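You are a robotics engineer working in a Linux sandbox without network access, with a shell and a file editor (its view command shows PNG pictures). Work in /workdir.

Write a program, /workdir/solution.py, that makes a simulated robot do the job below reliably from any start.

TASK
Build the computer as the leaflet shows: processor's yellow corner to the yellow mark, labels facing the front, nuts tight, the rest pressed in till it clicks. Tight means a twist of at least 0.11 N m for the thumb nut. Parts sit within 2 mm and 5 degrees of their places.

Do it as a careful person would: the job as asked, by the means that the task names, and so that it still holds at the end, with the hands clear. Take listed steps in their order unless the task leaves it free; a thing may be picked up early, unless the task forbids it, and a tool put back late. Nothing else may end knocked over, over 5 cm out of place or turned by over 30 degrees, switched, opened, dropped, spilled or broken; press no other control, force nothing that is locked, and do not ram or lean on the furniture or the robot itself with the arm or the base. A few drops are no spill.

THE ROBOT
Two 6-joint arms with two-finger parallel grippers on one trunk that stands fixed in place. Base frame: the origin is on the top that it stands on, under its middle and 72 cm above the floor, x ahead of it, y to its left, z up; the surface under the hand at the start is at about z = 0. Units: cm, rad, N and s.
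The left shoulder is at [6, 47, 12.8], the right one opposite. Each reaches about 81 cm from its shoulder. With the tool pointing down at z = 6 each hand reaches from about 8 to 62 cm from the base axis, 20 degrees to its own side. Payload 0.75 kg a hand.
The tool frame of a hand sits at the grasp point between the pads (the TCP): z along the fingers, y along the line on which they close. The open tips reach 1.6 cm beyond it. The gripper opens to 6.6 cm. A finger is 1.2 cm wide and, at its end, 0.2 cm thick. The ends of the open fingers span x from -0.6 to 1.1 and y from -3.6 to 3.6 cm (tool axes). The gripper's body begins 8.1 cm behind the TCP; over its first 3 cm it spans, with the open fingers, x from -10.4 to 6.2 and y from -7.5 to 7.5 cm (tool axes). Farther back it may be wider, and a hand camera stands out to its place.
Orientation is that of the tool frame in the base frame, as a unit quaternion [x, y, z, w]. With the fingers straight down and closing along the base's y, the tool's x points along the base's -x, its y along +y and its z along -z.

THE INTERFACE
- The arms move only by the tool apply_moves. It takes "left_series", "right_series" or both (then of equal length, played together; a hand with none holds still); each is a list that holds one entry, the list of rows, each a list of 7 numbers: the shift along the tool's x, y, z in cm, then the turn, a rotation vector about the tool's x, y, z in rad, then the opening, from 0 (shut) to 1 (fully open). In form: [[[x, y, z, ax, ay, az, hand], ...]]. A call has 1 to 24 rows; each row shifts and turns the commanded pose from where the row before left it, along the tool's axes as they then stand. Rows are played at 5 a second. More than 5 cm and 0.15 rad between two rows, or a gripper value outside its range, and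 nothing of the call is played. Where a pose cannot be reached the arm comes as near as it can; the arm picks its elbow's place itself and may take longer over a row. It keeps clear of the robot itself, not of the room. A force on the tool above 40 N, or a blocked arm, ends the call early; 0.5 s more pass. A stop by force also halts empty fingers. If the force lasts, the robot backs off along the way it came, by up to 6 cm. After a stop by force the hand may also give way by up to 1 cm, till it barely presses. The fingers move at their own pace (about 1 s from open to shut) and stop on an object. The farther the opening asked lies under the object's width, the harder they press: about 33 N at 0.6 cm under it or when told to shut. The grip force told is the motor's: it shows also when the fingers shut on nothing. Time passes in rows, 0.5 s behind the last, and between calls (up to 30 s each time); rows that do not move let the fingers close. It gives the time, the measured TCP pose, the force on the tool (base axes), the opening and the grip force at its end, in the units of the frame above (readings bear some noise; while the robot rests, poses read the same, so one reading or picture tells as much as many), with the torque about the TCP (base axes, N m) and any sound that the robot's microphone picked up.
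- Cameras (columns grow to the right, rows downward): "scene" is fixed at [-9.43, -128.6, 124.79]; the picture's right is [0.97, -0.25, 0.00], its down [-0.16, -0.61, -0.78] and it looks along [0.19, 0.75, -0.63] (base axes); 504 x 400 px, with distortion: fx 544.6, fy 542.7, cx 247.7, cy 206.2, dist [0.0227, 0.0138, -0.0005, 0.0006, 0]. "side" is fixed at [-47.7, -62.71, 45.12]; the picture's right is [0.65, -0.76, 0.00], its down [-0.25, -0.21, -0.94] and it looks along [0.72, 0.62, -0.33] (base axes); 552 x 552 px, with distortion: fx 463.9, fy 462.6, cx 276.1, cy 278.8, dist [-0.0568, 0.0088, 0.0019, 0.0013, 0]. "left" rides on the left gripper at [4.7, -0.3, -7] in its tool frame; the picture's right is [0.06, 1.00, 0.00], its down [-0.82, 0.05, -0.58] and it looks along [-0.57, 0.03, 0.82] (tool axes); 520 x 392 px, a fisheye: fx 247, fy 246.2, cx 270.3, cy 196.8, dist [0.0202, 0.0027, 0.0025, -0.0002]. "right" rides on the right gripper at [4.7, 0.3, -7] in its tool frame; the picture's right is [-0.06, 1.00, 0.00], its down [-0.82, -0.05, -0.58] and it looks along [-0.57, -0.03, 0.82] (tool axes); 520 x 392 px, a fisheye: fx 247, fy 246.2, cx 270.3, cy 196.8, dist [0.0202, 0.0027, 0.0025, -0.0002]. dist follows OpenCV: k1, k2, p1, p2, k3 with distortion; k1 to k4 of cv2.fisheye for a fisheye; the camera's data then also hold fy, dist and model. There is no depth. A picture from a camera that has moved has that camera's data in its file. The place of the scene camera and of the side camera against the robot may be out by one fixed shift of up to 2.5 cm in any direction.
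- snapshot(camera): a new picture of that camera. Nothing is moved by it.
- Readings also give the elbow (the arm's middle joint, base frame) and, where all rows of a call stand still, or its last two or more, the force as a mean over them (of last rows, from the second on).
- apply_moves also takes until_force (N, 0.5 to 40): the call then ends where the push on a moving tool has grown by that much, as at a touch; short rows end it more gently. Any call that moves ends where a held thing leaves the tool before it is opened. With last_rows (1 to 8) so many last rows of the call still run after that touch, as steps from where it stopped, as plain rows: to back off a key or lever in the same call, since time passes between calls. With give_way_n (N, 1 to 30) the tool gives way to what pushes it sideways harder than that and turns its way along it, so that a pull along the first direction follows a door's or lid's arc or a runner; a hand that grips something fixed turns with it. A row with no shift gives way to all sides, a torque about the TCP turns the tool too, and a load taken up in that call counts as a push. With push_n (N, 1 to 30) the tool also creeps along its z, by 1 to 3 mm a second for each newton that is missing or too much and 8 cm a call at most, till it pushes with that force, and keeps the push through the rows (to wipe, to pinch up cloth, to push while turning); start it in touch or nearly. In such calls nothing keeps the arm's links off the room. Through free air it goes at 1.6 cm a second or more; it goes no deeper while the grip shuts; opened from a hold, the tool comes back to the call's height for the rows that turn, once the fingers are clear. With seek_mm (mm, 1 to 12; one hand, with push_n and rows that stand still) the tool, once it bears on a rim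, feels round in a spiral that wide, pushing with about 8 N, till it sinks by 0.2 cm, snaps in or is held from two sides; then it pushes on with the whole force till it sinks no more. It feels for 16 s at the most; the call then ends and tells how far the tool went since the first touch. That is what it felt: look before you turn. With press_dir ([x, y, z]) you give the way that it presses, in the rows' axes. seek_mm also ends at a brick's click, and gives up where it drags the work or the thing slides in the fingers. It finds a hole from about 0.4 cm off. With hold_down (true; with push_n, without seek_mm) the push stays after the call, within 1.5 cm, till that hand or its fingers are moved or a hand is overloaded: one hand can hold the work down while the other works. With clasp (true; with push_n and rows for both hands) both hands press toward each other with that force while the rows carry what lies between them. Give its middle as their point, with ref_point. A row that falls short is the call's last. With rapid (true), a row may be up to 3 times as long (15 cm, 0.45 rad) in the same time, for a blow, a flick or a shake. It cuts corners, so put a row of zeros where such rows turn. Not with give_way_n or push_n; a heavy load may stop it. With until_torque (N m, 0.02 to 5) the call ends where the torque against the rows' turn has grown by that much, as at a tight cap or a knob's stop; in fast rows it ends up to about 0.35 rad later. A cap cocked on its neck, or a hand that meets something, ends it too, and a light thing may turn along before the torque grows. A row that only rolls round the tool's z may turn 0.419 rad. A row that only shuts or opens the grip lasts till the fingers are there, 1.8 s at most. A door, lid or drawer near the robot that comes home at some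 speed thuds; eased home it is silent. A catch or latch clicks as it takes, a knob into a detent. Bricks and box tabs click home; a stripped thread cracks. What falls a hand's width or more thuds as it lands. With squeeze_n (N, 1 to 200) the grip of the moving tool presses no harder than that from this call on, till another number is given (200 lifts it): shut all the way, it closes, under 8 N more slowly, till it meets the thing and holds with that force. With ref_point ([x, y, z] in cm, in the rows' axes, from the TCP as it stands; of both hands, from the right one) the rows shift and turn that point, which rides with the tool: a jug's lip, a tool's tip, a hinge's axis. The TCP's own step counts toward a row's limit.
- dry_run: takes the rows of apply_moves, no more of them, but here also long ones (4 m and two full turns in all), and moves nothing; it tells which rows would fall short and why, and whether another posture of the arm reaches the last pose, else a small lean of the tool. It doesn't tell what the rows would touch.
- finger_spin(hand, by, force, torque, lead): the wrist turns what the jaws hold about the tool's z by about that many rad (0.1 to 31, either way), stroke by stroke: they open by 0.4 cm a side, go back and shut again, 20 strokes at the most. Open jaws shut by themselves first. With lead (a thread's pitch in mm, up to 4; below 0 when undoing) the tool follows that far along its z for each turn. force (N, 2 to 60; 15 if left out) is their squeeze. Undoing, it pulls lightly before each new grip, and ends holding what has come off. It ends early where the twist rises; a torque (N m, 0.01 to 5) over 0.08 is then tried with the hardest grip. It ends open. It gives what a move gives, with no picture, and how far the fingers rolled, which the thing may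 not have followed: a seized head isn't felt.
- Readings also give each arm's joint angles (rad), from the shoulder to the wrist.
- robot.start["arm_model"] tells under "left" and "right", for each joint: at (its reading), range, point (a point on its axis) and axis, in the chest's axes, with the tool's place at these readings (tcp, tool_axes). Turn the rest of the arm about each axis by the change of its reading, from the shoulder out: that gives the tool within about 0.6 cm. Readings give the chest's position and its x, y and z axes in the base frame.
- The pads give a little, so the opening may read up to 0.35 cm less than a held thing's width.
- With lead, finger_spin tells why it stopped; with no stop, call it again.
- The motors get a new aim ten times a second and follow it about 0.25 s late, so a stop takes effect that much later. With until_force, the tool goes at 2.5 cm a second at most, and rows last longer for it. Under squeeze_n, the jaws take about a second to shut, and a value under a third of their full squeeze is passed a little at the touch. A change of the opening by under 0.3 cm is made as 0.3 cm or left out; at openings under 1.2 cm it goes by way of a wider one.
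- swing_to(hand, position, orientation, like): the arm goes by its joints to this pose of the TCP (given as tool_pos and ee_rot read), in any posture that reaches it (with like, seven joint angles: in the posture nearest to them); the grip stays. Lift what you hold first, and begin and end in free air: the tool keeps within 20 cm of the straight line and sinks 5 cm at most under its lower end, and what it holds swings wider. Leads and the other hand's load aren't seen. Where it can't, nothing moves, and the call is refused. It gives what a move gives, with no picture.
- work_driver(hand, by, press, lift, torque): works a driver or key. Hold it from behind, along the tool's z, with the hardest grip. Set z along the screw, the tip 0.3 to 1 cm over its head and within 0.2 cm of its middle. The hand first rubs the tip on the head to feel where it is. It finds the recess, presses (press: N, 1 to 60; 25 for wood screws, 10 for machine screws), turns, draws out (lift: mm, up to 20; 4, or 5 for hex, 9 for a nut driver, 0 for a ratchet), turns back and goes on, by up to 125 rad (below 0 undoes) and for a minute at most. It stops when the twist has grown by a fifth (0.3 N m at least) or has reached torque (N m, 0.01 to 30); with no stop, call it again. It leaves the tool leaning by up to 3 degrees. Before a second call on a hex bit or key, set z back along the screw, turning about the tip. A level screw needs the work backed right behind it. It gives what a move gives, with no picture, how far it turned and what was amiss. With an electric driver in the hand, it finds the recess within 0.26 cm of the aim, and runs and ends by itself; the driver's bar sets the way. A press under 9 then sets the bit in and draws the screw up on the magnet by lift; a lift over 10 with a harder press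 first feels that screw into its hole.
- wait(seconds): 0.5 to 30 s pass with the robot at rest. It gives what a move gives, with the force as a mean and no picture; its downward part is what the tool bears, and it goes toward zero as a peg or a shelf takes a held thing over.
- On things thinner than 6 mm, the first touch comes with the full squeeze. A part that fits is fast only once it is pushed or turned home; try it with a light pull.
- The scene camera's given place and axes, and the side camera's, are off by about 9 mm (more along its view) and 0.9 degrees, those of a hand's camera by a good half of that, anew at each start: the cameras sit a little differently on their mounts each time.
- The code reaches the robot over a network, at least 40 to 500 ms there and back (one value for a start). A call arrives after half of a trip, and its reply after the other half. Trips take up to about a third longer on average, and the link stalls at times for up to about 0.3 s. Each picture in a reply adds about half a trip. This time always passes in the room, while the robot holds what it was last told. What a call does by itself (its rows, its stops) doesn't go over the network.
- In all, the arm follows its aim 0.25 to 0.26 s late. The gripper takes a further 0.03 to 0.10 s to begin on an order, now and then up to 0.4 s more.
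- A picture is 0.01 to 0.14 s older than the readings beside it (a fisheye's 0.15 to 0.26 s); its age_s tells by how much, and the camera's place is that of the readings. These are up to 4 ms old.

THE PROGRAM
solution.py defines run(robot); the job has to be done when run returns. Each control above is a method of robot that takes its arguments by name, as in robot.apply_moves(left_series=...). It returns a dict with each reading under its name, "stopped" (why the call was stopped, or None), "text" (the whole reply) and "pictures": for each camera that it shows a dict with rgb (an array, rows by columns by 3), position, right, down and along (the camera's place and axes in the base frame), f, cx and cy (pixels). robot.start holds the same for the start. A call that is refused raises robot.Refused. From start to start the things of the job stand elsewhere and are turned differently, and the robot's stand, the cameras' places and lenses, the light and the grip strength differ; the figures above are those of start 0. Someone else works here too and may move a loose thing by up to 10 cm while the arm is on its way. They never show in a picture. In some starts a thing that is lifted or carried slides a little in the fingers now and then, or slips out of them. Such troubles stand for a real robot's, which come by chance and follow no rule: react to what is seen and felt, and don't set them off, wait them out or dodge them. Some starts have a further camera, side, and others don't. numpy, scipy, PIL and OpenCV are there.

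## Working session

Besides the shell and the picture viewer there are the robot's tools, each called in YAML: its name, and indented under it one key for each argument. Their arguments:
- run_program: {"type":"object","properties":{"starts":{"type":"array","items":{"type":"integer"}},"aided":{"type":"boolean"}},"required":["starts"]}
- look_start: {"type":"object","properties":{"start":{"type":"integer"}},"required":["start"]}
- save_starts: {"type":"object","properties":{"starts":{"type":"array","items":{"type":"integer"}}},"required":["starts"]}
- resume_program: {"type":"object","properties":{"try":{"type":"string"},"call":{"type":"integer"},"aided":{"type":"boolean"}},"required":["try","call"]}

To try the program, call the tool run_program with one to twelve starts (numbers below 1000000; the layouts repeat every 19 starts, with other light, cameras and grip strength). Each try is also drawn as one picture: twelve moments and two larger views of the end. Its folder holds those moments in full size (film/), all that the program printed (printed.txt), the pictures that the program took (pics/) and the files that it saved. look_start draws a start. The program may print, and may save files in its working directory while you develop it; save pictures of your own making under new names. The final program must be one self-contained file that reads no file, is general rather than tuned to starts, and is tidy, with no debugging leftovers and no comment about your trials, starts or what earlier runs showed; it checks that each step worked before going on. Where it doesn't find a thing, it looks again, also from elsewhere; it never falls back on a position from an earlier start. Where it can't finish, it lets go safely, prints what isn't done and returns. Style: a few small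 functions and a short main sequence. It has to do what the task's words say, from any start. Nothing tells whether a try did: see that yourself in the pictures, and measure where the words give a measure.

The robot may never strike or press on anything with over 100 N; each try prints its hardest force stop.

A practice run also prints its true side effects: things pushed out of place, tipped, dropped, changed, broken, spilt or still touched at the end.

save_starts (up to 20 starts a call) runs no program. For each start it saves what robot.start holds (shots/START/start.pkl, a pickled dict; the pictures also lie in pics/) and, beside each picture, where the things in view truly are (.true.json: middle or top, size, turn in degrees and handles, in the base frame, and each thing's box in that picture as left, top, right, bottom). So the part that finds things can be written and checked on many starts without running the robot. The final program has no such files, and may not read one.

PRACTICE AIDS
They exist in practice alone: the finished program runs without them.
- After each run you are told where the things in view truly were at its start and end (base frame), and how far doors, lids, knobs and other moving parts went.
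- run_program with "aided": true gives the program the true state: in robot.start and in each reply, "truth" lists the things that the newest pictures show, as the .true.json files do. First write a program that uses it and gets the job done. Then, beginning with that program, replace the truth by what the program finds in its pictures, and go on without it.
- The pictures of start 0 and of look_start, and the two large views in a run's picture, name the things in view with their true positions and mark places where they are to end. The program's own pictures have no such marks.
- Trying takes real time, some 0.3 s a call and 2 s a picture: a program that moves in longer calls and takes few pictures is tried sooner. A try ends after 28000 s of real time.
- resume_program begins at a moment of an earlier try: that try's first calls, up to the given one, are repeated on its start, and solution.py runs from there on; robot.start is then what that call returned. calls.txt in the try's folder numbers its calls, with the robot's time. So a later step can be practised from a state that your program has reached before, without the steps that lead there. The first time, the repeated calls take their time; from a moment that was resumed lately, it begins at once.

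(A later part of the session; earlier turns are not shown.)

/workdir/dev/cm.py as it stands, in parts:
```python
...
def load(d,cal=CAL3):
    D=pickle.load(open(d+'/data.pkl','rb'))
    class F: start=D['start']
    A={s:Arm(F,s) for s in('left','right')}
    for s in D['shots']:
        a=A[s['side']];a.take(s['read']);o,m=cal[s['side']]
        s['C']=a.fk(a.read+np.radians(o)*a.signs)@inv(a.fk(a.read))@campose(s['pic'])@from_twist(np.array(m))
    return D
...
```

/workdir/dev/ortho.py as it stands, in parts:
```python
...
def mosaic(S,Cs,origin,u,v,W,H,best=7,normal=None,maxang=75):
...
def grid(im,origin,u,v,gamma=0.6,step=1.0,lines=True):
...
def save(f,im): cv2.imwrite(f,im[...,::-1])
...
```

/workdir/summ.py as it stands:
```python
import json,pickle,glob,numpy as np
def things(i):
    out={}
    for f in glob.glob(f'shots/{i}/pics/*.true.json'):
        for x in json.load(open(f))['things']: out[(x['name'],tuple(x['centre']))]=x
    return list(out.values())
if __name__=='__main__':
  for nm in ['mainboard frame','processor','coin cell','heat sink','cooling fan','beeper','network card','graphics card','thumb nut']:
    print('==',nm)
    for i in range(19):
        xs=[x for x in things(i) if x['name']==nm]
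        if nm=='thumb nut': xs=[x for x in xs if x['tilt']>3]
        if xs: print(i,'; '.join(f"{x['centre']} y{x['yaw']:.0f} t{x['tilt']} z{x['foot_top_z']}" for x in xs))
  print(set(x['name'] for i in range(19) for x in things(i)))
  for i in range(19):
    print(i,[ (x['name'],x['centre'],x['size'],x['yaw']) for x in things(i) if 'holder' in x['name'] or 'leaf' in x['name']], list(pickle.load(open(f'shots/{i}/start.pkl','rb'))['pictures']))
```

View /workdir/tmp/m.png

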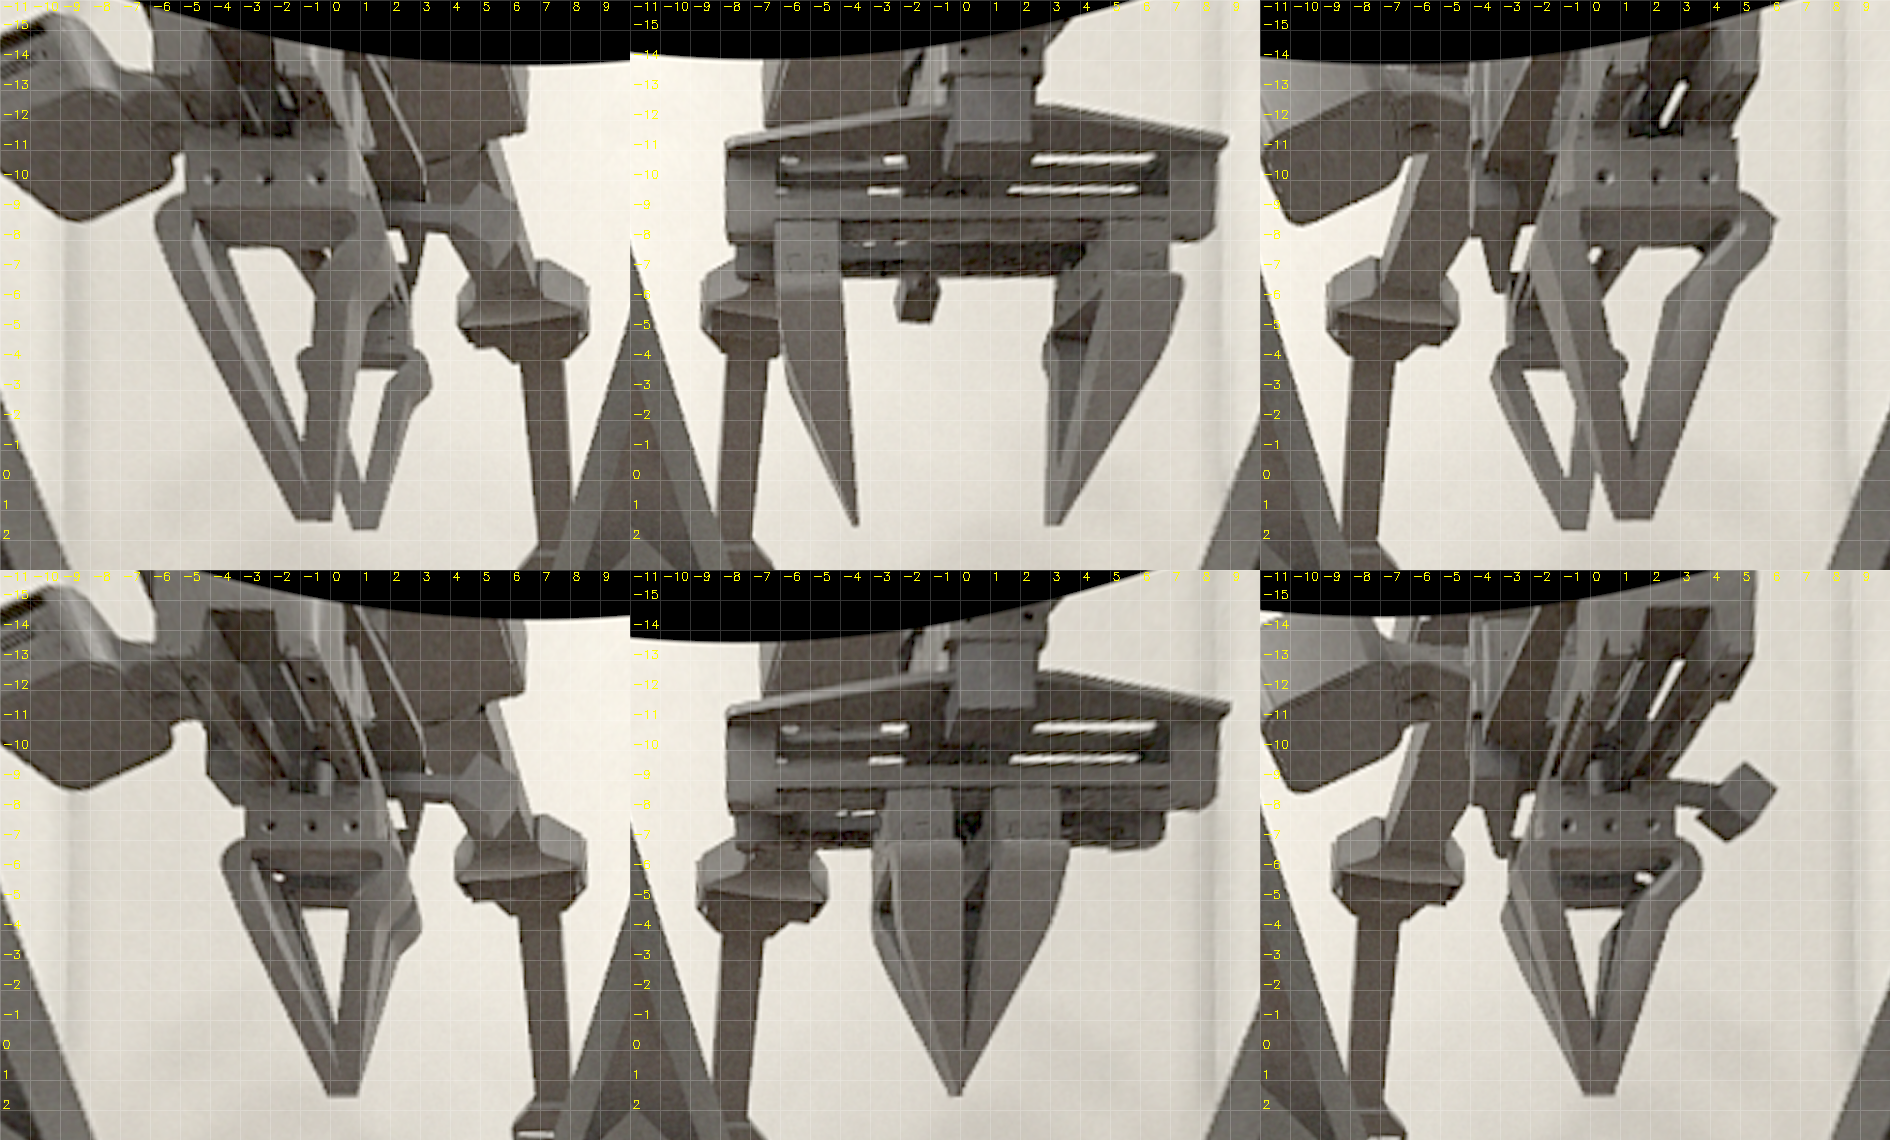

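View /workdir/tmp/m2.png

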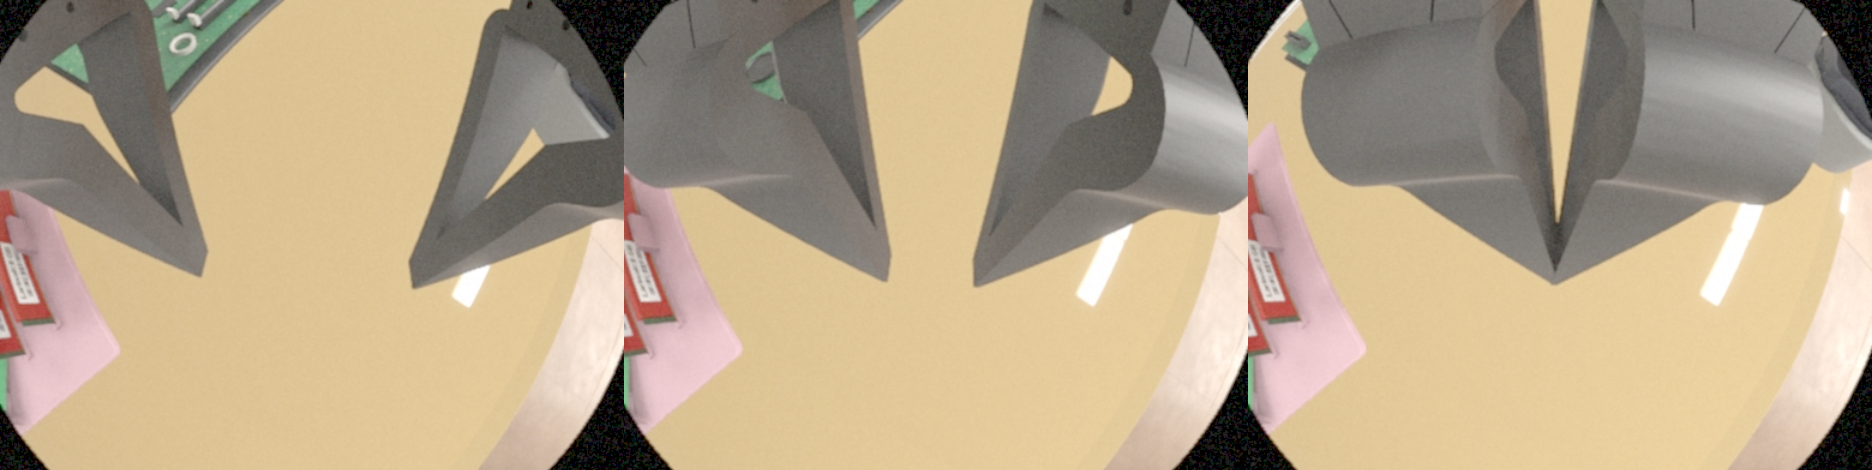

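```bash
cd /workdir; ls; wc -l src/* dev/*
```

```text
dev
exp.py
mont.py
pics
runs
shots
solution.py
src
start0
summ.py
tmp
      0 src/__pycache__
    140 src/arm.py
     70 src/geo.py
      0 dev/__pycache__
     16 dev/an.py
     39 dev/base0.py
     18 dev/cam0.py
     24 dev/cm.py
     34 dev/collect.py
     31 dev/fitk.py
     15 dev/hook.py
     14 dev/kin0.py
     33 dev/ortho.py
     57 dev/sfm.py
    491 totalwc: src/__pycache__: Is a directory
wc: dev/__pycache__: Is a directory
```

```bash
cd /workdir; cat src/geo.py src/arm.py
```

```text
import itertools

import cv2
import numpy as np
from scipy.spatial.transform import Rotation

X, Y, Z = np.eye(3)


# ---------------------------------------------------------------- poses (4 x 4 matrices, cm)

def pose(rot=np.eye(3), at=(0, 0, 0)):
    rot, at = np.asarray(rot, float), np.asarray(at, float)
    out = np.zeros(np.broadcast_shapes(rot.shape[:-2], at.shape[:-1]) + (4, 4))
    out[..., :3, :3], out[..., :3, 3], out[..., 3, 3] = rot, at, 1
    return out


def shift(x=0.0, y=0.0, z=0.0):
    return pose(at=(x, y, z))


def rot(axis, angle):
    """Rotation matrices about the coordinate axis 0, 1 or 2."""
    c, s, i, j = np.cos(angle), np.sin(angle), (axis + 1) % 3, (axis + 2) % 3
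    out = np.zeros(np.shape(angle) + (3, 3))
    out[..., axis, axis], out[..., i, i], out[..., j, j], out[..., j, i], out[..., i, j] = 1, c, c, s, -s
    return out


def turn(axis, degrees):
    return pose(rot(axis, np.radians(degrees)))


def inv(m):
    back = np.swapaxes(m[..., :3, :3], -1, -2)
    return pose(back, -(back @ m[..., :3, 3:])[..., 0])


def carry(m, points):
    return np.asarray(points, float) @ np.swapaxes(m[..., :3, :3], -1, -2) + (m[..., None, :3, 3] if m.ndim > 2 else m[:3, 3])


def from_twist(v):
    return pose(cv2.Rodrigues(np.asarray(v[3:6], float))[0], v[:3])


def to_twist(m):
    return np.r_[m[:3, 3], Rotation.from_matrix(m[:3, :3]).as_rotvec()]


def unit(v):
    return v / (np.linalg.norm(v, axis=-1, keepdims=True) + 1e-12)


def wrap(angle):
    return (angle + np.pi) % (2 * np.pi) - np.pi


def apart(a, b):
    """Distance (cm) and angle (degrees) between two poses."""
    v = to_twist(inv(a) @ b)
    return np.linalg.norm(v[:3]), np.degrees(np.linalg.norm(v[3:]))


def heading(m, axis=0):
    return np.degrees(np.arctan2(m[1, axis], m[0, axis]))


DOWN = turn(1, 180)
from geo import *


# ---------------------------------------------------------------- the arms

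JOINT_LOW = np.array([-3.0, -1.75, 0.30, -2.95, -1.75, -2.98])
JOINT_HIGH = np.array([3.0, 1.18, 2.95, 2.95, 2.14, 2.98])
STIFFNESS = np.array([100.0, 140.0, 160.0, 15.0, 35.0, 10.0])   # N m / rad
FRICTION = np.array([4.0, 14.0, 9.0, 2.0, 3.0, 4.0]) * 1e-3     # rad by which a moving joint trails its aim
ELBOW_KINK = 0.196


class Arm:
    """One arm. Its joints are the readings plus offsets that the hand's camera calibrates."""

    def __init__(self, robot, side):
        self.robot, self.side = robot, side
        model = robot.start["arm_model"][side]
        points = np.array(model["point"] + [model["tcp"]]) + robot.start["chest position"]
        self.shoulder = points[1]
        self.links = [np.linalg.norm(points[a] - points[b]) for a, b in ((1, 3), (3, 5), (5, 7))]
        self.signs = np.array([1, 1, 1, 1, 1, 1] if model["axis"][0][2] > 0 else [-1, 1, 1, -1, 1, -1])
        self.offset, self.lean, self.opening = np.zeros(6), np.zeros(6), 1.0
        self.take(robot.start)

    def take(self, reply):
        self.reply = reply
        rough = np.array(reply[self.side + "_joint angles"])[[0, 1, 3, 4, 5, 6]] * self.signs
        tool = pose(Rotation.from_quat(reply[self.side + "_ee_rot"]).as_matrix(), reply[self.side + "_tool_pos"])
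        self.read = self.ik(tool, rough)
        self.width = reply[self.side + "_grip_width"]

    @property
    def joints(self):
        return self.read + self.offset

    @property
    def tool(self):
        return self.fk(self.joints)

    def frames(self, q):
        """Tool pose, a point on each joint's axis, and the axes."""
        base = rot(2, q[..., 0])
        upper = base @ rot(1, q[..., 1] - np.pi / 2 + ELBOW_KINK)
        fore = base @ rot(1, q[..., 1] + q[..., 2] - np.pi / 2)
        rolled = fore @ rot(0, q[..., 3])
        hand = rolled @ rot(1, q[..., 4]) @ rot(0, q[..., 5]) @ rot(1, np.pi / 2)
        elbow = self.shoulder + self.links[0] * upper[..., 0]
        wrist = elbow + self.links[1] * fore[..., 0]
        shoulder = np.broadcast_to(self.shoulder, elbow.shape)
        return (pose(hand, wrist + self.links[2] * hand[..., 2]),
                np.stack([shoulder, shoulder, elbow, wrist, wrist, wrist], -2),
                np.stack([base[..., 2], base[..., 1], base[..., 1], fore[..., 0], rolled[..., 1], hand[..., 2]], -2))

    def fk(self, q):
        return self.frames(q)[0]

    def jacobian(self, q, point=None):
        tool, points, axes = self.frames(q)
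        return np.r_[np.cross(axes, (tool[:3, 3] if point is None else point) - points).T, axes.T]

    def ik(self, tool, near=None):
        """Joints for tool poses (nan where out of reach), with the wrist as in near."""
        upper, fore, hand = self.links
        wrist = tool[..., :3, 3] - hand * tool[..., :3, 2] - self.shoulder
        reach, flat = np.linalg.norm(wrist, axis=-1), np.hypot(wrist[..., 0], wrist[..., 1])
        with np.errstate(invalid="ignore"):
            bend = np.arccos((reach ** 2 - upper ** 2 - fore ** 2) / (2 * upper * fore))
        rise = np.arctan2(wrist[..., 2], flat) + np.arctan2(fore * np.sin(bend), upper + fore * np.cos(bend))
        swing = np.arctan2(wrist[..., 1], wrist[..., 0])
        rest = np.swapaxes(rot(2, swing) @ rot(1, bend - rise), -1, -2) @ tool[..., :3, :3] @ rot(1, -np.pi / 2)
        q = np.stack([swing, np.pi / 2 - ELBOW_KINK - rise, bend + ELBOW_KINK,
                      np.arctan2(rest[..., 1, 0], -rest[..., 2, 0]), np.arccos(np.clip(rest[..., 0, 0], -1, 1)),
                      np.arctan2(rest[..., 0, 1], rest[..., 0, 2])], -1)
        flipped = wrap(q * [1, 1, 1, 1, -1, 1] + [0, 0, 0, np.pi, 0, np.pi])
        near = np.zeros(6) if near is None else near
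        return np.where(np.abs(wrap(q - near))[..., 3:4] <= np.pi / 2 + 0.4, q, flipped)

    def reaches(self, q):
        read = q - self.offset
        return np.all((read > JOINT_LOW) & (read < JOINT_HIGH), -1)

    def sag(self, q):
        points = self.frames(q)[1]
        out = np.linalg.norm((points[3] - points[[0, 2]])[:, :2], axis=1)
        return np.array([0, -4.0e-4 * out[0], -2.0e-4 * out[1], 0, 0, 0])

    def rows(self, path, extra=np.zeros(6)):
        """Rows that take the joints along path, leading each joint by what its friction holds back."""
        q, lean = self.read, self.lean
        aims = [q + self.sag(q) + lean * FRICTION]
        for goal in np.asarray(path) - self.offset:
            way = np.sign(goal - q)
            lean = lean + way * np.clip(0.9 - lean * way, 0, None) * np.clip(np.abs(goal - q) / 1.2e-3 - 0.25, 0, 1)
            q = goal
            aims.append(q + self.sag(q) + lean * FRICTION + extra)
        rows = []
        for a, b in itertools.pairwise(aims):
            for count in itertools.count(1):
                poses = self.fk(np.linspace(a, b, count + 1))
                steps = np.array([to_twist(m) for m in inv(poses[:-1]) @ poses[1:]])
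                if np.linalg.norm(steps[:, :3], axis=1).max() < 4.5 and np.linalg.norm(steps[:, 3:], axis=1).max() < 0.145:
                    break
            rows += [[float(v) for v in step] + [float(self.opening)] for step in steps]
        return rows, aims[-1]

    def play(self, rows, **options):
        for i in range(0, len(rows), 24):
            self.take(self.robot.apply_moves(**{self.side + "_series": [rows[i:i + 24]]}, **options))
            if self.reply["stopped"]:
                break
        return self.reply

    def follow(self, path, **options):
        rows, aim = self.rows(path)
        self.play(rows, **options)
        self.lean = np.clip((aim - self.read - self.sag(self.read)) / FRICTION, -1, 1)
        return self.reply

    def line(self, goal, step=2.5, **options):
        """Straight move of the tool."""
        start = self.tool
        far, angle = apart(start, goal)
        twist, path = to_twist(inv(start) @ goal), [self.joints]
        for part in np.linspace(0, 1, int(max(far / step, angle / 8)) + 2)[1:]:
            path.append(self.ik(start @ from_twist(twist * part), path[-1]))
        return self.follow(path[1:], **options)

    def settle(self, goal, within=0.03, tries=10):
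        for _ in range(tries):
            far, angle = apart(self.tool, goal)
            if far < within and angle < within * 12:
                return True
            self.line(goal)
        return False

    def sweep(self, q, step=3.5):
        """Move by the joints."""
        far = max(apart(self.tool, self.fk(q))[0] / step, np.abs(q - self.joints).max() / 0.13)
        return self.follow(np.linspace(self.joints, q, int(far) + 2)[1:])
```

```bash
cd /workdir; cat dev/hook.py dev/collect.py dev/cm.py dev/cam0.py; cat solution.py
```

```text
import pickle, sys, time, os
sys.path.insert(0,'/workdir/src'); sys.path.insert(0,'/workdir/dev')
class Spy:
    """robot wrapper that logs all calls (development only)"""
    def __init__(s,robot): s._r=robot; s.start=robot.start; s.Refused=robot.Refused; s.log=[]; s.last=robot.start; s.shots=[]; s.tag=''
    def __getattr__(s,name):
        def f(**k):
            r=getattr(s._r,name)(**k)
            lean={a:b for a,b in r.items() if a!='pictures'}
            if 't' in r: s.last=lean
            s.log.append((name,k,lean))
            for c,p in r.get('pictures',{}).items(): s.shots.append(dict(pic=p,side=c,tag=s.tag,read=s.last,truth=r.get('truth'),call=len(s.log)))
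            return r
        return f
    def save(s): pickle.dump(dict(log=s.log,shots=s.shots,start=s.start),open('data.pkl','wb'))
from hook import *
from arm import *
CAL3=dict(left=[-0.82,-0.05,-0.13,2.7,0.42,0.],right=[-1.17,0.14,-0.39,1.08,2.39,-0.71])
HP=[(x,s*(3.45+f*0.42*(1.6-z)),z) for z in np.arange(1.6,-8.2,-0.8) for s in(1,-1) for f in(0,.5,1) for x in(-0.6-.12*(1.6-z),1.1+.12*(1.6-z))]
HP+=[(x,y,z) for x in np.linspace(-10.4,6.2,12) for y in np.linspace(-7.5,7.5,11) for z in(-8.1,-11,-15)]+[(6.5,0,-6),(4,0,-5.5)]
HP=np.array(HP)
def clear(g,things,m=0.9):
    P=carry(g,HP)
    if P[:,2].min()<0.6+m: return False
    if ((P[:,0]>49+0.45*P[:,2])&(P[:,1]>-20)&(P[:,1]<28)).any(): return False
    for t in things:
        c=np.array(t['centre']);s=np.array(t['size'])/2
        if t['tilt']>10: s[:2]=max(s)*1.2
        Q=carry(inv(shift(c[0],c[1],0)@turn(2,t['yaw'])),P)
        if ((np.abs(Q[:,0])<s[0]+m)&(np.abs(Q[:,1])<s[1]+m)&(Q[:,2]<t['foot_top_z'][1]+m)).any(): return False
    return True
def tour(r,A,target,things,n,rng,dist=(9.5,15),tag=''):
    c=[]
    for _ in range(1500):
        Rm=turn(2,rng.uniform(-180,180))@turn(1,rng.uniform(-50,45))@DOWN;a=rng.uniform(0.15,0.6);d=np.array([-np.sin(a),0,np.cos(a)]);D=rng.uniform(*dist)
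        g=shift(*(np.array(target)-Rm[:3,:3]@(np.array([4.7,0,-7])+d*D)))@Rm;q=A.ik(g)
        if A.reaches(q) and q[4]>0.3 and abs(q[3])<1.5 and A.reaches(A.ik(shift(z=max(0,17-g[2,3]))@g)) and clear(g,things): c.append((g,Rm[:3,:3]@d,D))
    if not c: print('none',tag);return
    V=np.array([x[1] for x in c]);w=1/np.array([x[2] for x in c])**1.5;sel=[int(np.argmax(-V[:,2]*w))]
    while len(sel)<n: sel.append(int(np.argmax(np.min(np.linalg.norm(V[:,None]-V[sel],axis=-1),1)*w)))
    sel.sort(key=lambda i:A.ik(c[i][0])[5])
    for i in sel:
        g=c[i][0];hi=shift(z=max(0,17-g[2,3]))@g
        A.sweep(A.ik(hi));A.line(g);A.line(g);A.take(r.wait(seconds=0.5));r.tag=tag;r.snapshot(camera=A.side);A.line(hi)
def begin(robot,cal=None):
    r=Spy(robot);L,R=Arm(r,'left'),Arm(r,'right')
    if cal:
        for A in(L,R): A.offset=np.radians(cal[A.side])*A.signs
    return r,L,R
import sys;sys.path.insert(0,'/workdir/dev')
from hook import *
from geo import *
from cam0 import project,campose,rays
from arm import Arm
CAL3=dict(left=([-0.82,-0.05,-0.13,2.7,0.42,0.],[0.24,-0.07,0.28,*np.radians([0.24,0.34,-0.16])]),right=([-1.17,0.14,-0.39,1.08,2.39,-0.71],[0.2,-0.07,-0.18,*np.radians([-0.28,0.94,-1.14])]))
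def load(d,cal=CAL3):
    D=pickle.load(open(d+'/data.pkl','rb'))
    class F: start=D['start']
    A={s:Arm(F,s) for s in('left','right')}
    for s in D['shots']:
        a=A[s['side']];a.take(s['read']);o,m=cal[s['side']]
        s['C']=a.fk(a.read+np.radians(o)*a.signs)@inv(a.fk(a.read))@campose(s['pic'])@from_twist(np.array(m))
    return D
def pin(s,target,half,n=380,gamma=0.55):
    C=s['C'];d=np.array(target)-C[:3,3];r=np.linalg.norm(d);d=d/r;u=unit(np.cross(d,Z));v=np.cross(d,u)
    i,j=np.meshgrid(*[np.linspace(-half,half,n)]*2);P=np.array(target)+i[...,None]*u+j[...,None]*v
    uv=project(s['pic'],carry(inv(C),P)).astype(np.float32);im=cv2.remap(s['pic']['rgb'],uv[...,0],uv[...,1],cv2.INTER_CUBIC)
    im=(255*(im/255.)**gamma).astype(np.uint8)
    cv2.putText(im,f"az{np.degrees(np.arctan2(-d[1],-d[0])):.0f} el{np.degrees(np.arcsin(-d[2])):.0f}",(2,12),0,.45,(255,255,0),1);return im
def tile(ims,cols,f='tmp/m.png'):
    h=max(i.shape[0] for i in ims);w=max(i.shape[1] for i in ims);m=np.zeros((h*-(-len(ims)//cols),w*cols,3),np.uint8)
    for k,i in enumerate(ims): m[k//cols*h:k//cols*h+i.shape[0],k%cols*w:k%cols*w+i.shape[1]]=i
    cv2.imwrite(f,m[...,::-1])
import numpy as np, cv2
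from base0 import *
def project(pic,P):
    P=np.asarray(P,float);r=np.hypot(P[...,0],P[...,1])+1e-12;t=np.arctan2(r,P[...,2]);k=pic['dist'];t2=t*t
    s=t*(1+t2*(k[0]+t2*(k[1]+t2*(k[2]+t2*k[3]))))/r
    return np.stack([pic['f']*s*P[...,0]+pic['cx'],pic['fy']*s*P[...,1]+pic['cy']],-1)
def rays(pic,uv):
    uv=np.asarray(uv,float);x=(uv[...,0]-pic['cx'])/pic['f'];y=(uv[...,1]-pic['cy'])/pic['fy'];d=np.hypot(x,y)+1e-12;t=d.copy();k=pic['dist']
    for _ in range(8): t2=t*t;t=d/(1+t2*(k[0]+t2*(k[1]+t2*(k[2]+t2*k[3]))))
    return np.stack([np.sin(t)*x/d,np.sin(t)*y/d,np.cos(t)],-1)
def app(M,P): return np.asarray(P,float)@M[:3,:3].T+M[:3,3]
def plane_view(pic,C,origin,u,v,W,H,img=None,interp=cv2.INTER_CUBIC):
    """C camera pose in frame; pixel (i,j)=origin+i*u+j*v"""
    i,j=np.meshgrid(np.arange(W),np.arange(H));P=np.array(origin)+i[...,None]*np.array(u)+j[...,None]*np.array(v)
    uv=project(pic,app(inv(C),P)).astype(np.float32)
    return cv2.remap(pic['rgb'] if img is None else img,uv[...,0],uv[...,1],interp)
def expm(x): return T(Rot.from_rotvec(x[3:6]).as_matrix(),x[:3])
def logm(M): return np.r_[M[:3,3],Rot.from_matrix(M[:3,:3]).as_rotvec()]
import sys; sys.path.insert(0,'/workdir/dev')
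from collect import *
def grip(A,g):
    A.opening=g;A.play([[0.]*6+[g]]*3)
def shot(r,A,tag):
    A.take(r.wait(seconds=0.5));r.tag=tag;r.snapshot(camera=A.side)
def run(robot):
    r,L,R=begin(robot,CAL3)
    R.sweep(R.ik(shift(30,-48,24)@DOWN))
    for A,g in((L,shift(12,20,8)@turn(2,-60)@turn(1,25)@DOWN),(R,shift(42,-48,12)@turn(2,0)@turn(1,25)@DOWN)):
        A.sweep(A.ik(shift(z=12)@g));A.line(g)
        for o in(1,.85,.7,.55,.4,.25,.12,0.05,0): grip(A,o);shot(r,A,'finger')
        grip(A,1);A.line(shift(z=14)@g)
    # one hand looks at the other
    c=np.array([20,0,20.]);L.sweep(L.ik(shift(*c)@DOWN));
    R.sweep(R.ik(shift(22,-24,24)@DOWN))
    for o in(1,0):
      grip(L,o)
      for yaw in(0,-45,-90,-180):
        g=shift(*c)@turn(2,yaw)@DOWN;L.sweep(L.ik(g));L.settle(g,.1,3)
        for dx in(-3,4):
            g=shift(20+dx,-11,17)@turn(2,90+dx*4)@turn(1,-50)@DOWN;R.line(g);R.line(g);shot(r,R,'other')
    grip(L,1)
    R.line(shift(22,-24,26)@DOWN);R.sweep(R.ik(shift(30,-45,28)@DOWN))
    for p,yaw,pit in(((35,45,28),0,0),((38,40,28),45,0),((25,45,28),90,0),((40,30,25),-30,-10),((38,15,25),0,-10),((20,20,28),-120,0),((20,45,28),140,0)):
        L.sweep(L.ik(shift(*p)@turn(2,yaw)@turn(1,pit)@DOWN));shot(r,L,'room')
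    L.sweep(L.ik(shift(25,45,28)@DOWN))
    for p,yaw,pit in(((35,-45,28),0,0),((38,-40,28),-45,0),((25,-45,28),-90,0),((45,-30,25),50,-10),((38,-10,25),0,-10),((20,-20,28),120,0),((20,-45,28),-140,0)):
        R.sweep(R.ik(shift(*p)@turn(2,yaw)@turn(1,pit)@DOWN));shot(r,R,'room')
    r.save()
```

View /workdir/start0/pics/000_scene.png

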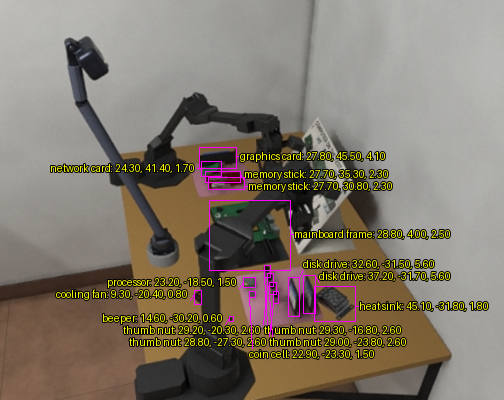

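```bash
cd /workdir; ls tmp runs; ls start0/pics shots/0 shots/0/pics; cat dev/ortho.py; cat shots/0/pics/000_scene.true.json | head -c 6000
```

```text
runs:
002_start9
003_start0
004_start3
005_start3
006_start3
007_start3
008_start3

tmp:
l.png
m.png
m2.png
shots/0:
pics
start.pkl

shots/0/pics:
000_left.json
000_left.png
000_left.true.json
000_right.json
000_right.png
000_right.true.json
000_scene.json
000_scene.png
000_scene.true.json
000_side.json
000_side.png
000_side.true.json

start0/pics:
000_left.json
000_left.png
000_right.json
000_right.png
000_scene.json
000_scene.png
000_side.json
000_side.png
import sys;sys.path.insert(0,'/workdir/dev')
from cam0 import *
def finger_mask(S):
    a=np.array([s['pic']['rgb'].max(2) for s in S]);m=(np.percentile(a,92,axis=0)<95).astype(np.uint8)
    return cv2.dilate(m,np.ones((7,7),np.uint8))
def mosaic(S,Cs,origin,u,v,W,H,best=7,normal=None,maxang=75):
    masks={sd:finger_mask([s for s in S if s['side']==sd]) for sd in set(s['side'] for s in S)}
    i,j=np.meshgrid(np.arange(W),np.arange(H));P=np.array(origin)+i[...,None]*np.array(u)+j[...,None]*np.array(v)
    n=np.cross(v,u);n=n/np.linalg.norm(n)
    top=np.zeros((best,H,W),np.float32);col=np.zeros((best,H,W,3),np.uint8)
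    for s,C in zip(S,Cs):
        if C is None: continue
        uv=project(s['pic'],app(inv(C),P)).astype(np.float32)
        ok=cv2.remap(1-masks[s['side']],uv[...,0],uv[...,1],cv2.INTER_NEAREST)
        d=C[:3,3]-P;r=np.linalg.norm(d,axis=-1);c=(d@n)/r;sc=(ok*np.clip(c,0,1)**3/r).astype(np.float32)
        im=cv2.remap(s['pic']['rgb'],uv[...,0],uv[...,1],cv2.INTER_CUBIC)
        k=top.argmin(0);m=sc>top.min(0);jj,ii=np.nonzero(m);top[k[m],jj,ii]=sc[m];col[k[m],jj,ii]=im[m]
    return np.median(col,0).astype(np.uint8)
def grid(im,origin,u,v,gamma=0.6,step=1.0,lines=True):
    im=(255*(im/255.)**gamma).astype(np.uint8);o=im.copy();H,W=im.shape[:2]
    for vec,n,hor in ((u,W,0),(v,H,1)):
        a=int(np.argmax(np.abs(vec)));lo,hi=sorted([origin[a],origin[a]+n*vec[a]])
        for t in np.arange(np.ceil(lo/step)*step,hi,step):
            q=int(round((t-origin[a])/vec[a]))
            if hor: cv2.line(o,(0,q),(W if lines else 8,q),(255,255,255),1);cv2.putText(im,f'{t:g}',(2,q-2),0,.4,(255,255,0),1);cv2.putText(o,f'{t:g}',(2,q-2),0,.4,(255,255,0),1)
            else: cv2.line(o,(q,0),(q,H if lines else 8),(255,255,255),1);cv2.putText(im,f'{t:g}',(q+2,10),0,.4,(255,255,0),1);cv2.putText(o,f'{t:g}',(q+2,10),0,.4,(255,255,0),1)
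    return cv2.addWeighted(im,.8,o,.2,0)
def save(f,im): cv2.imwrite(f,im[...,::-1])
if __name__=='__main__':
    D=pickle.load(open('runs/004_start3/data.pkl','rb'));S=D['shots'];F=pickle.load(open('runs/004_start3/sfm.pkl','rb'))
    Cs=[c if n>30 else None for c,n in zip(F['C'],F['n'])];k=50
    a=((11.5,17,1.2),(0,-1/k,0),(-1/k,0,0))
    save('tmp/m.png',grid(mosaic(S,Cs,*a,34*k,23*k,best=3),*a))
{"time_s": 0.0, "things": [{"name": "processor", "centre": [23.2, -18.5, 1.5], "size": [3.8, 3.8, 0.4], "yaw": -13.0, "tilt": 0, "foot_top_z": [1.3, 1.7], "box": [243, 277, 255, 287]}, {"name": "heat sink", "centre": [45.1, -31.8, 1.8], "size": [10.8, 7.6, 3.4], "yaw": -60.0, "tilt": 2, "foot_top_z": [-0.1, 3.7], "box": [314, 286, 355, 321]}, {"name": "thumb nut", "centre": [29.3, -16.8, 2.6], "size": [1.8, 1.8, 4.0], "yaw": -93.0, "tilt": 0, "foot_top_z": [0.6, 4.6], "box": [264, 265, 270, 277]}, {"name": "thumb nut", "centre": [29.2, -20.3, 2.6], "size": [1.8, 1.8, 4.0], "yaw": -93.0, "tilt": 0, "foot_top_z": [0.6, 4.6], "box": [267, 273, 273, 286]}, {"name": "thumb nut", "centre": [29.0, -23.8, 2.6], "size": [1.8, 1.8, 4.0], "yaw": -93.0, "tilt": 0, "foot_top_z": [0.6, 4.6], "box": [269, 282, 276, 294]}, {"name": "thumb nut", "centre": [28.8, -27.3, 2.6], "size": [1.8, 1.8, 4.0], "yaw": -93.0, "tilt": 0, "foot_top_z": [0.6, 4.6], "box": [273, 291, 278, 303]}, {"name": "cooling fan", "centre": [9.3, -20.4, 0.8], "size": [5.0, 5.0, 1.5], "yaw": -150.0, "tilt": 0, "foot_top_z": [0.0, 1.5], "box": [194, 290, 201, 304]}, {"name": "memory stick", "centre": [27.7, 35.3, 2.3], "size": [13.3, 0.6, 3.4], "yaw": 0.0, "tilt": 0, "foot_top_z": [0.6, 4.0], "box": [205, 171, 240, 182]}, {"name": "memory stick", "centre": [27.7, 30.8, 2.3], "size": [13.3, 0.6, 3.4], "yaw": 0.0, "tilt": 0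, "foot_top_z": [0.6, 4.0], "box": [208, 177, 244, 189]}, {"name": "graphics card", "centre": [27.8, 45.5, 4.1], "size": [1.7, 14.6, 7.0], "yaw": -90.0, "tilt": 2, "foot_top_z": [0.5, 7.6], "box": [199, 147, 236, 168]}, {"name": "network card", "centre": [24.3, 41.4, 1.7], "size": [1.7, 7.1, 6.2], "yaw": 160.0, "tilt": 90, "foot_top_z": [-0.7, 4.1], "box": [201, 161, 221, 176]}, {"name": "disk drive", "centre": [32.6, -31.5, 5.6], "size": [7.0, 0.7, 10.0], "yaw": -93.0, "tilt": 0, "foot_top_z": [0.6, 10.6], "box": [288, 277, 299, 316]}, {"name": "disk drive", "centre": [37.2, -31.7, 5.6], "size": [7.0, 0.7, 10.0], "yaw": -93.0, "tilt": 0, "foot_top_z": [0.6, 10.6], "box": [303, 275, 315, 313]}, {"name": "coin cell", "centre": [22.9, -23.3, 1.5], "size": [2.0, 2.0, 0.3], "yaw": -93.0, "tilt": 0, "foot_top_z": [1.3, 1.6], "box": [249, 291, 255, 297]}, {"name": "beeper", "centre": [14.6, -30.2, 0.6], "size": [1.2, 1.2, 1.2], "yaw": 24.0, "tilt": 0, "foot_top_z": [0.0, 1.2], "box": [229, 316, 233, 321]}, {"name": "mainboard frame", "centre": [28.8, 4.0, 2.5], "size": [31.0, 20.0, 5.0], "yaw": -90.0, "tilt": 0, "foot_top_z": [0.0, 5.0], "box": [209, 200, 290, 270]}]}
```

```bash
cd /workdir
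cat > dev/o2.py <<'E'
import sys;sys.path.insert(0,'/workdir/dev')
from cm import *
import ortho
D=load('runs/004_start3');S=D['shots'];Cs=[s['C'] for s in S]
k=48;a=((44.3,20.0,2.24),(0,-1/k,0),(-1/k,0,0))
im=ortho.mosaic(S,Cs,*a,32*k,21*k,best=3)
ortho.save('tmp/m.png',ortho.grid(im,(10.5,16,0),a[1],a[2],lines=False))
E
python3 dev/o2.py; python3 summ.py | cut -c1-420 | head -24
```

```text
== mainboard frame
0 [28.8, 4.0, 2.5] y-90 t0 z[0.0, 5.0]
1 [33.8, 4.0, 2.5] y-90 t0 z[0.0, 5.0]
2 [33.8, 4.0, 2.5] y-90 t0 z[0.0, 5.0]
3 [33.8, 4.0, 2.5] y-90 t0 z[0.0, 5.0]
4 [33.8, 4.0, 2.5] y-90 t0 z[0.0, 5.0]
5 [33.8, 4.0, 2.5] y-90 t0 z[0.0, 5.0]
7 [33.8, 4.0, 2.5] y-90 t0 z[0.0, 5.0]
8 [33.8, 4.0, 2.5] y-90 t0 z[0.0, 5.0]
9 [33.8, 4.0, 2.5] y-90 t0 z[0.0, 5.0]
12 [33.8, 4.0, 2.5] y-90 t0 z[0.0, 5.0]
13 [33.8, 4.0, 2.5] y-90 t0 z[0.0, 5.0]
14 [33.8, 4.0, 2.5] y-90 t0 z[0.0, 5.0]
15 [28.8, -1.0, 2.5] y-90 t0 z[0.0, 5.0]
16 [33.8, 4.0, 2.5] y-90 t0 z[0.0, 5.0]
17 [33.8, 4.0, 2.5] y-90 t0 z[0.0, 5.0]
18 [33.8, 4.0, 2.5] y-90 t0 z[0.0, 5.0]
== processor
0 [23.2, -18.5, 1.5] y-13 t0 z[1.3, 1.7]
1 [28.3, -19.8, 1.5] y-13 t0 z[1.3, 1.7]
2 [28.2, -21.1, 1.5] y-9 t0 z[1.3, 1.7]
3 [27.3, -19.5, 1.5] y-10 t0 z[1.3, 1.7]
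4 [25.0, -20.4, 1.5] y-7 t0 z[1.3, 1.7]
5 [27.3, -19.5, 1.5] y-10 t0 z[1.3, 1.7]
```

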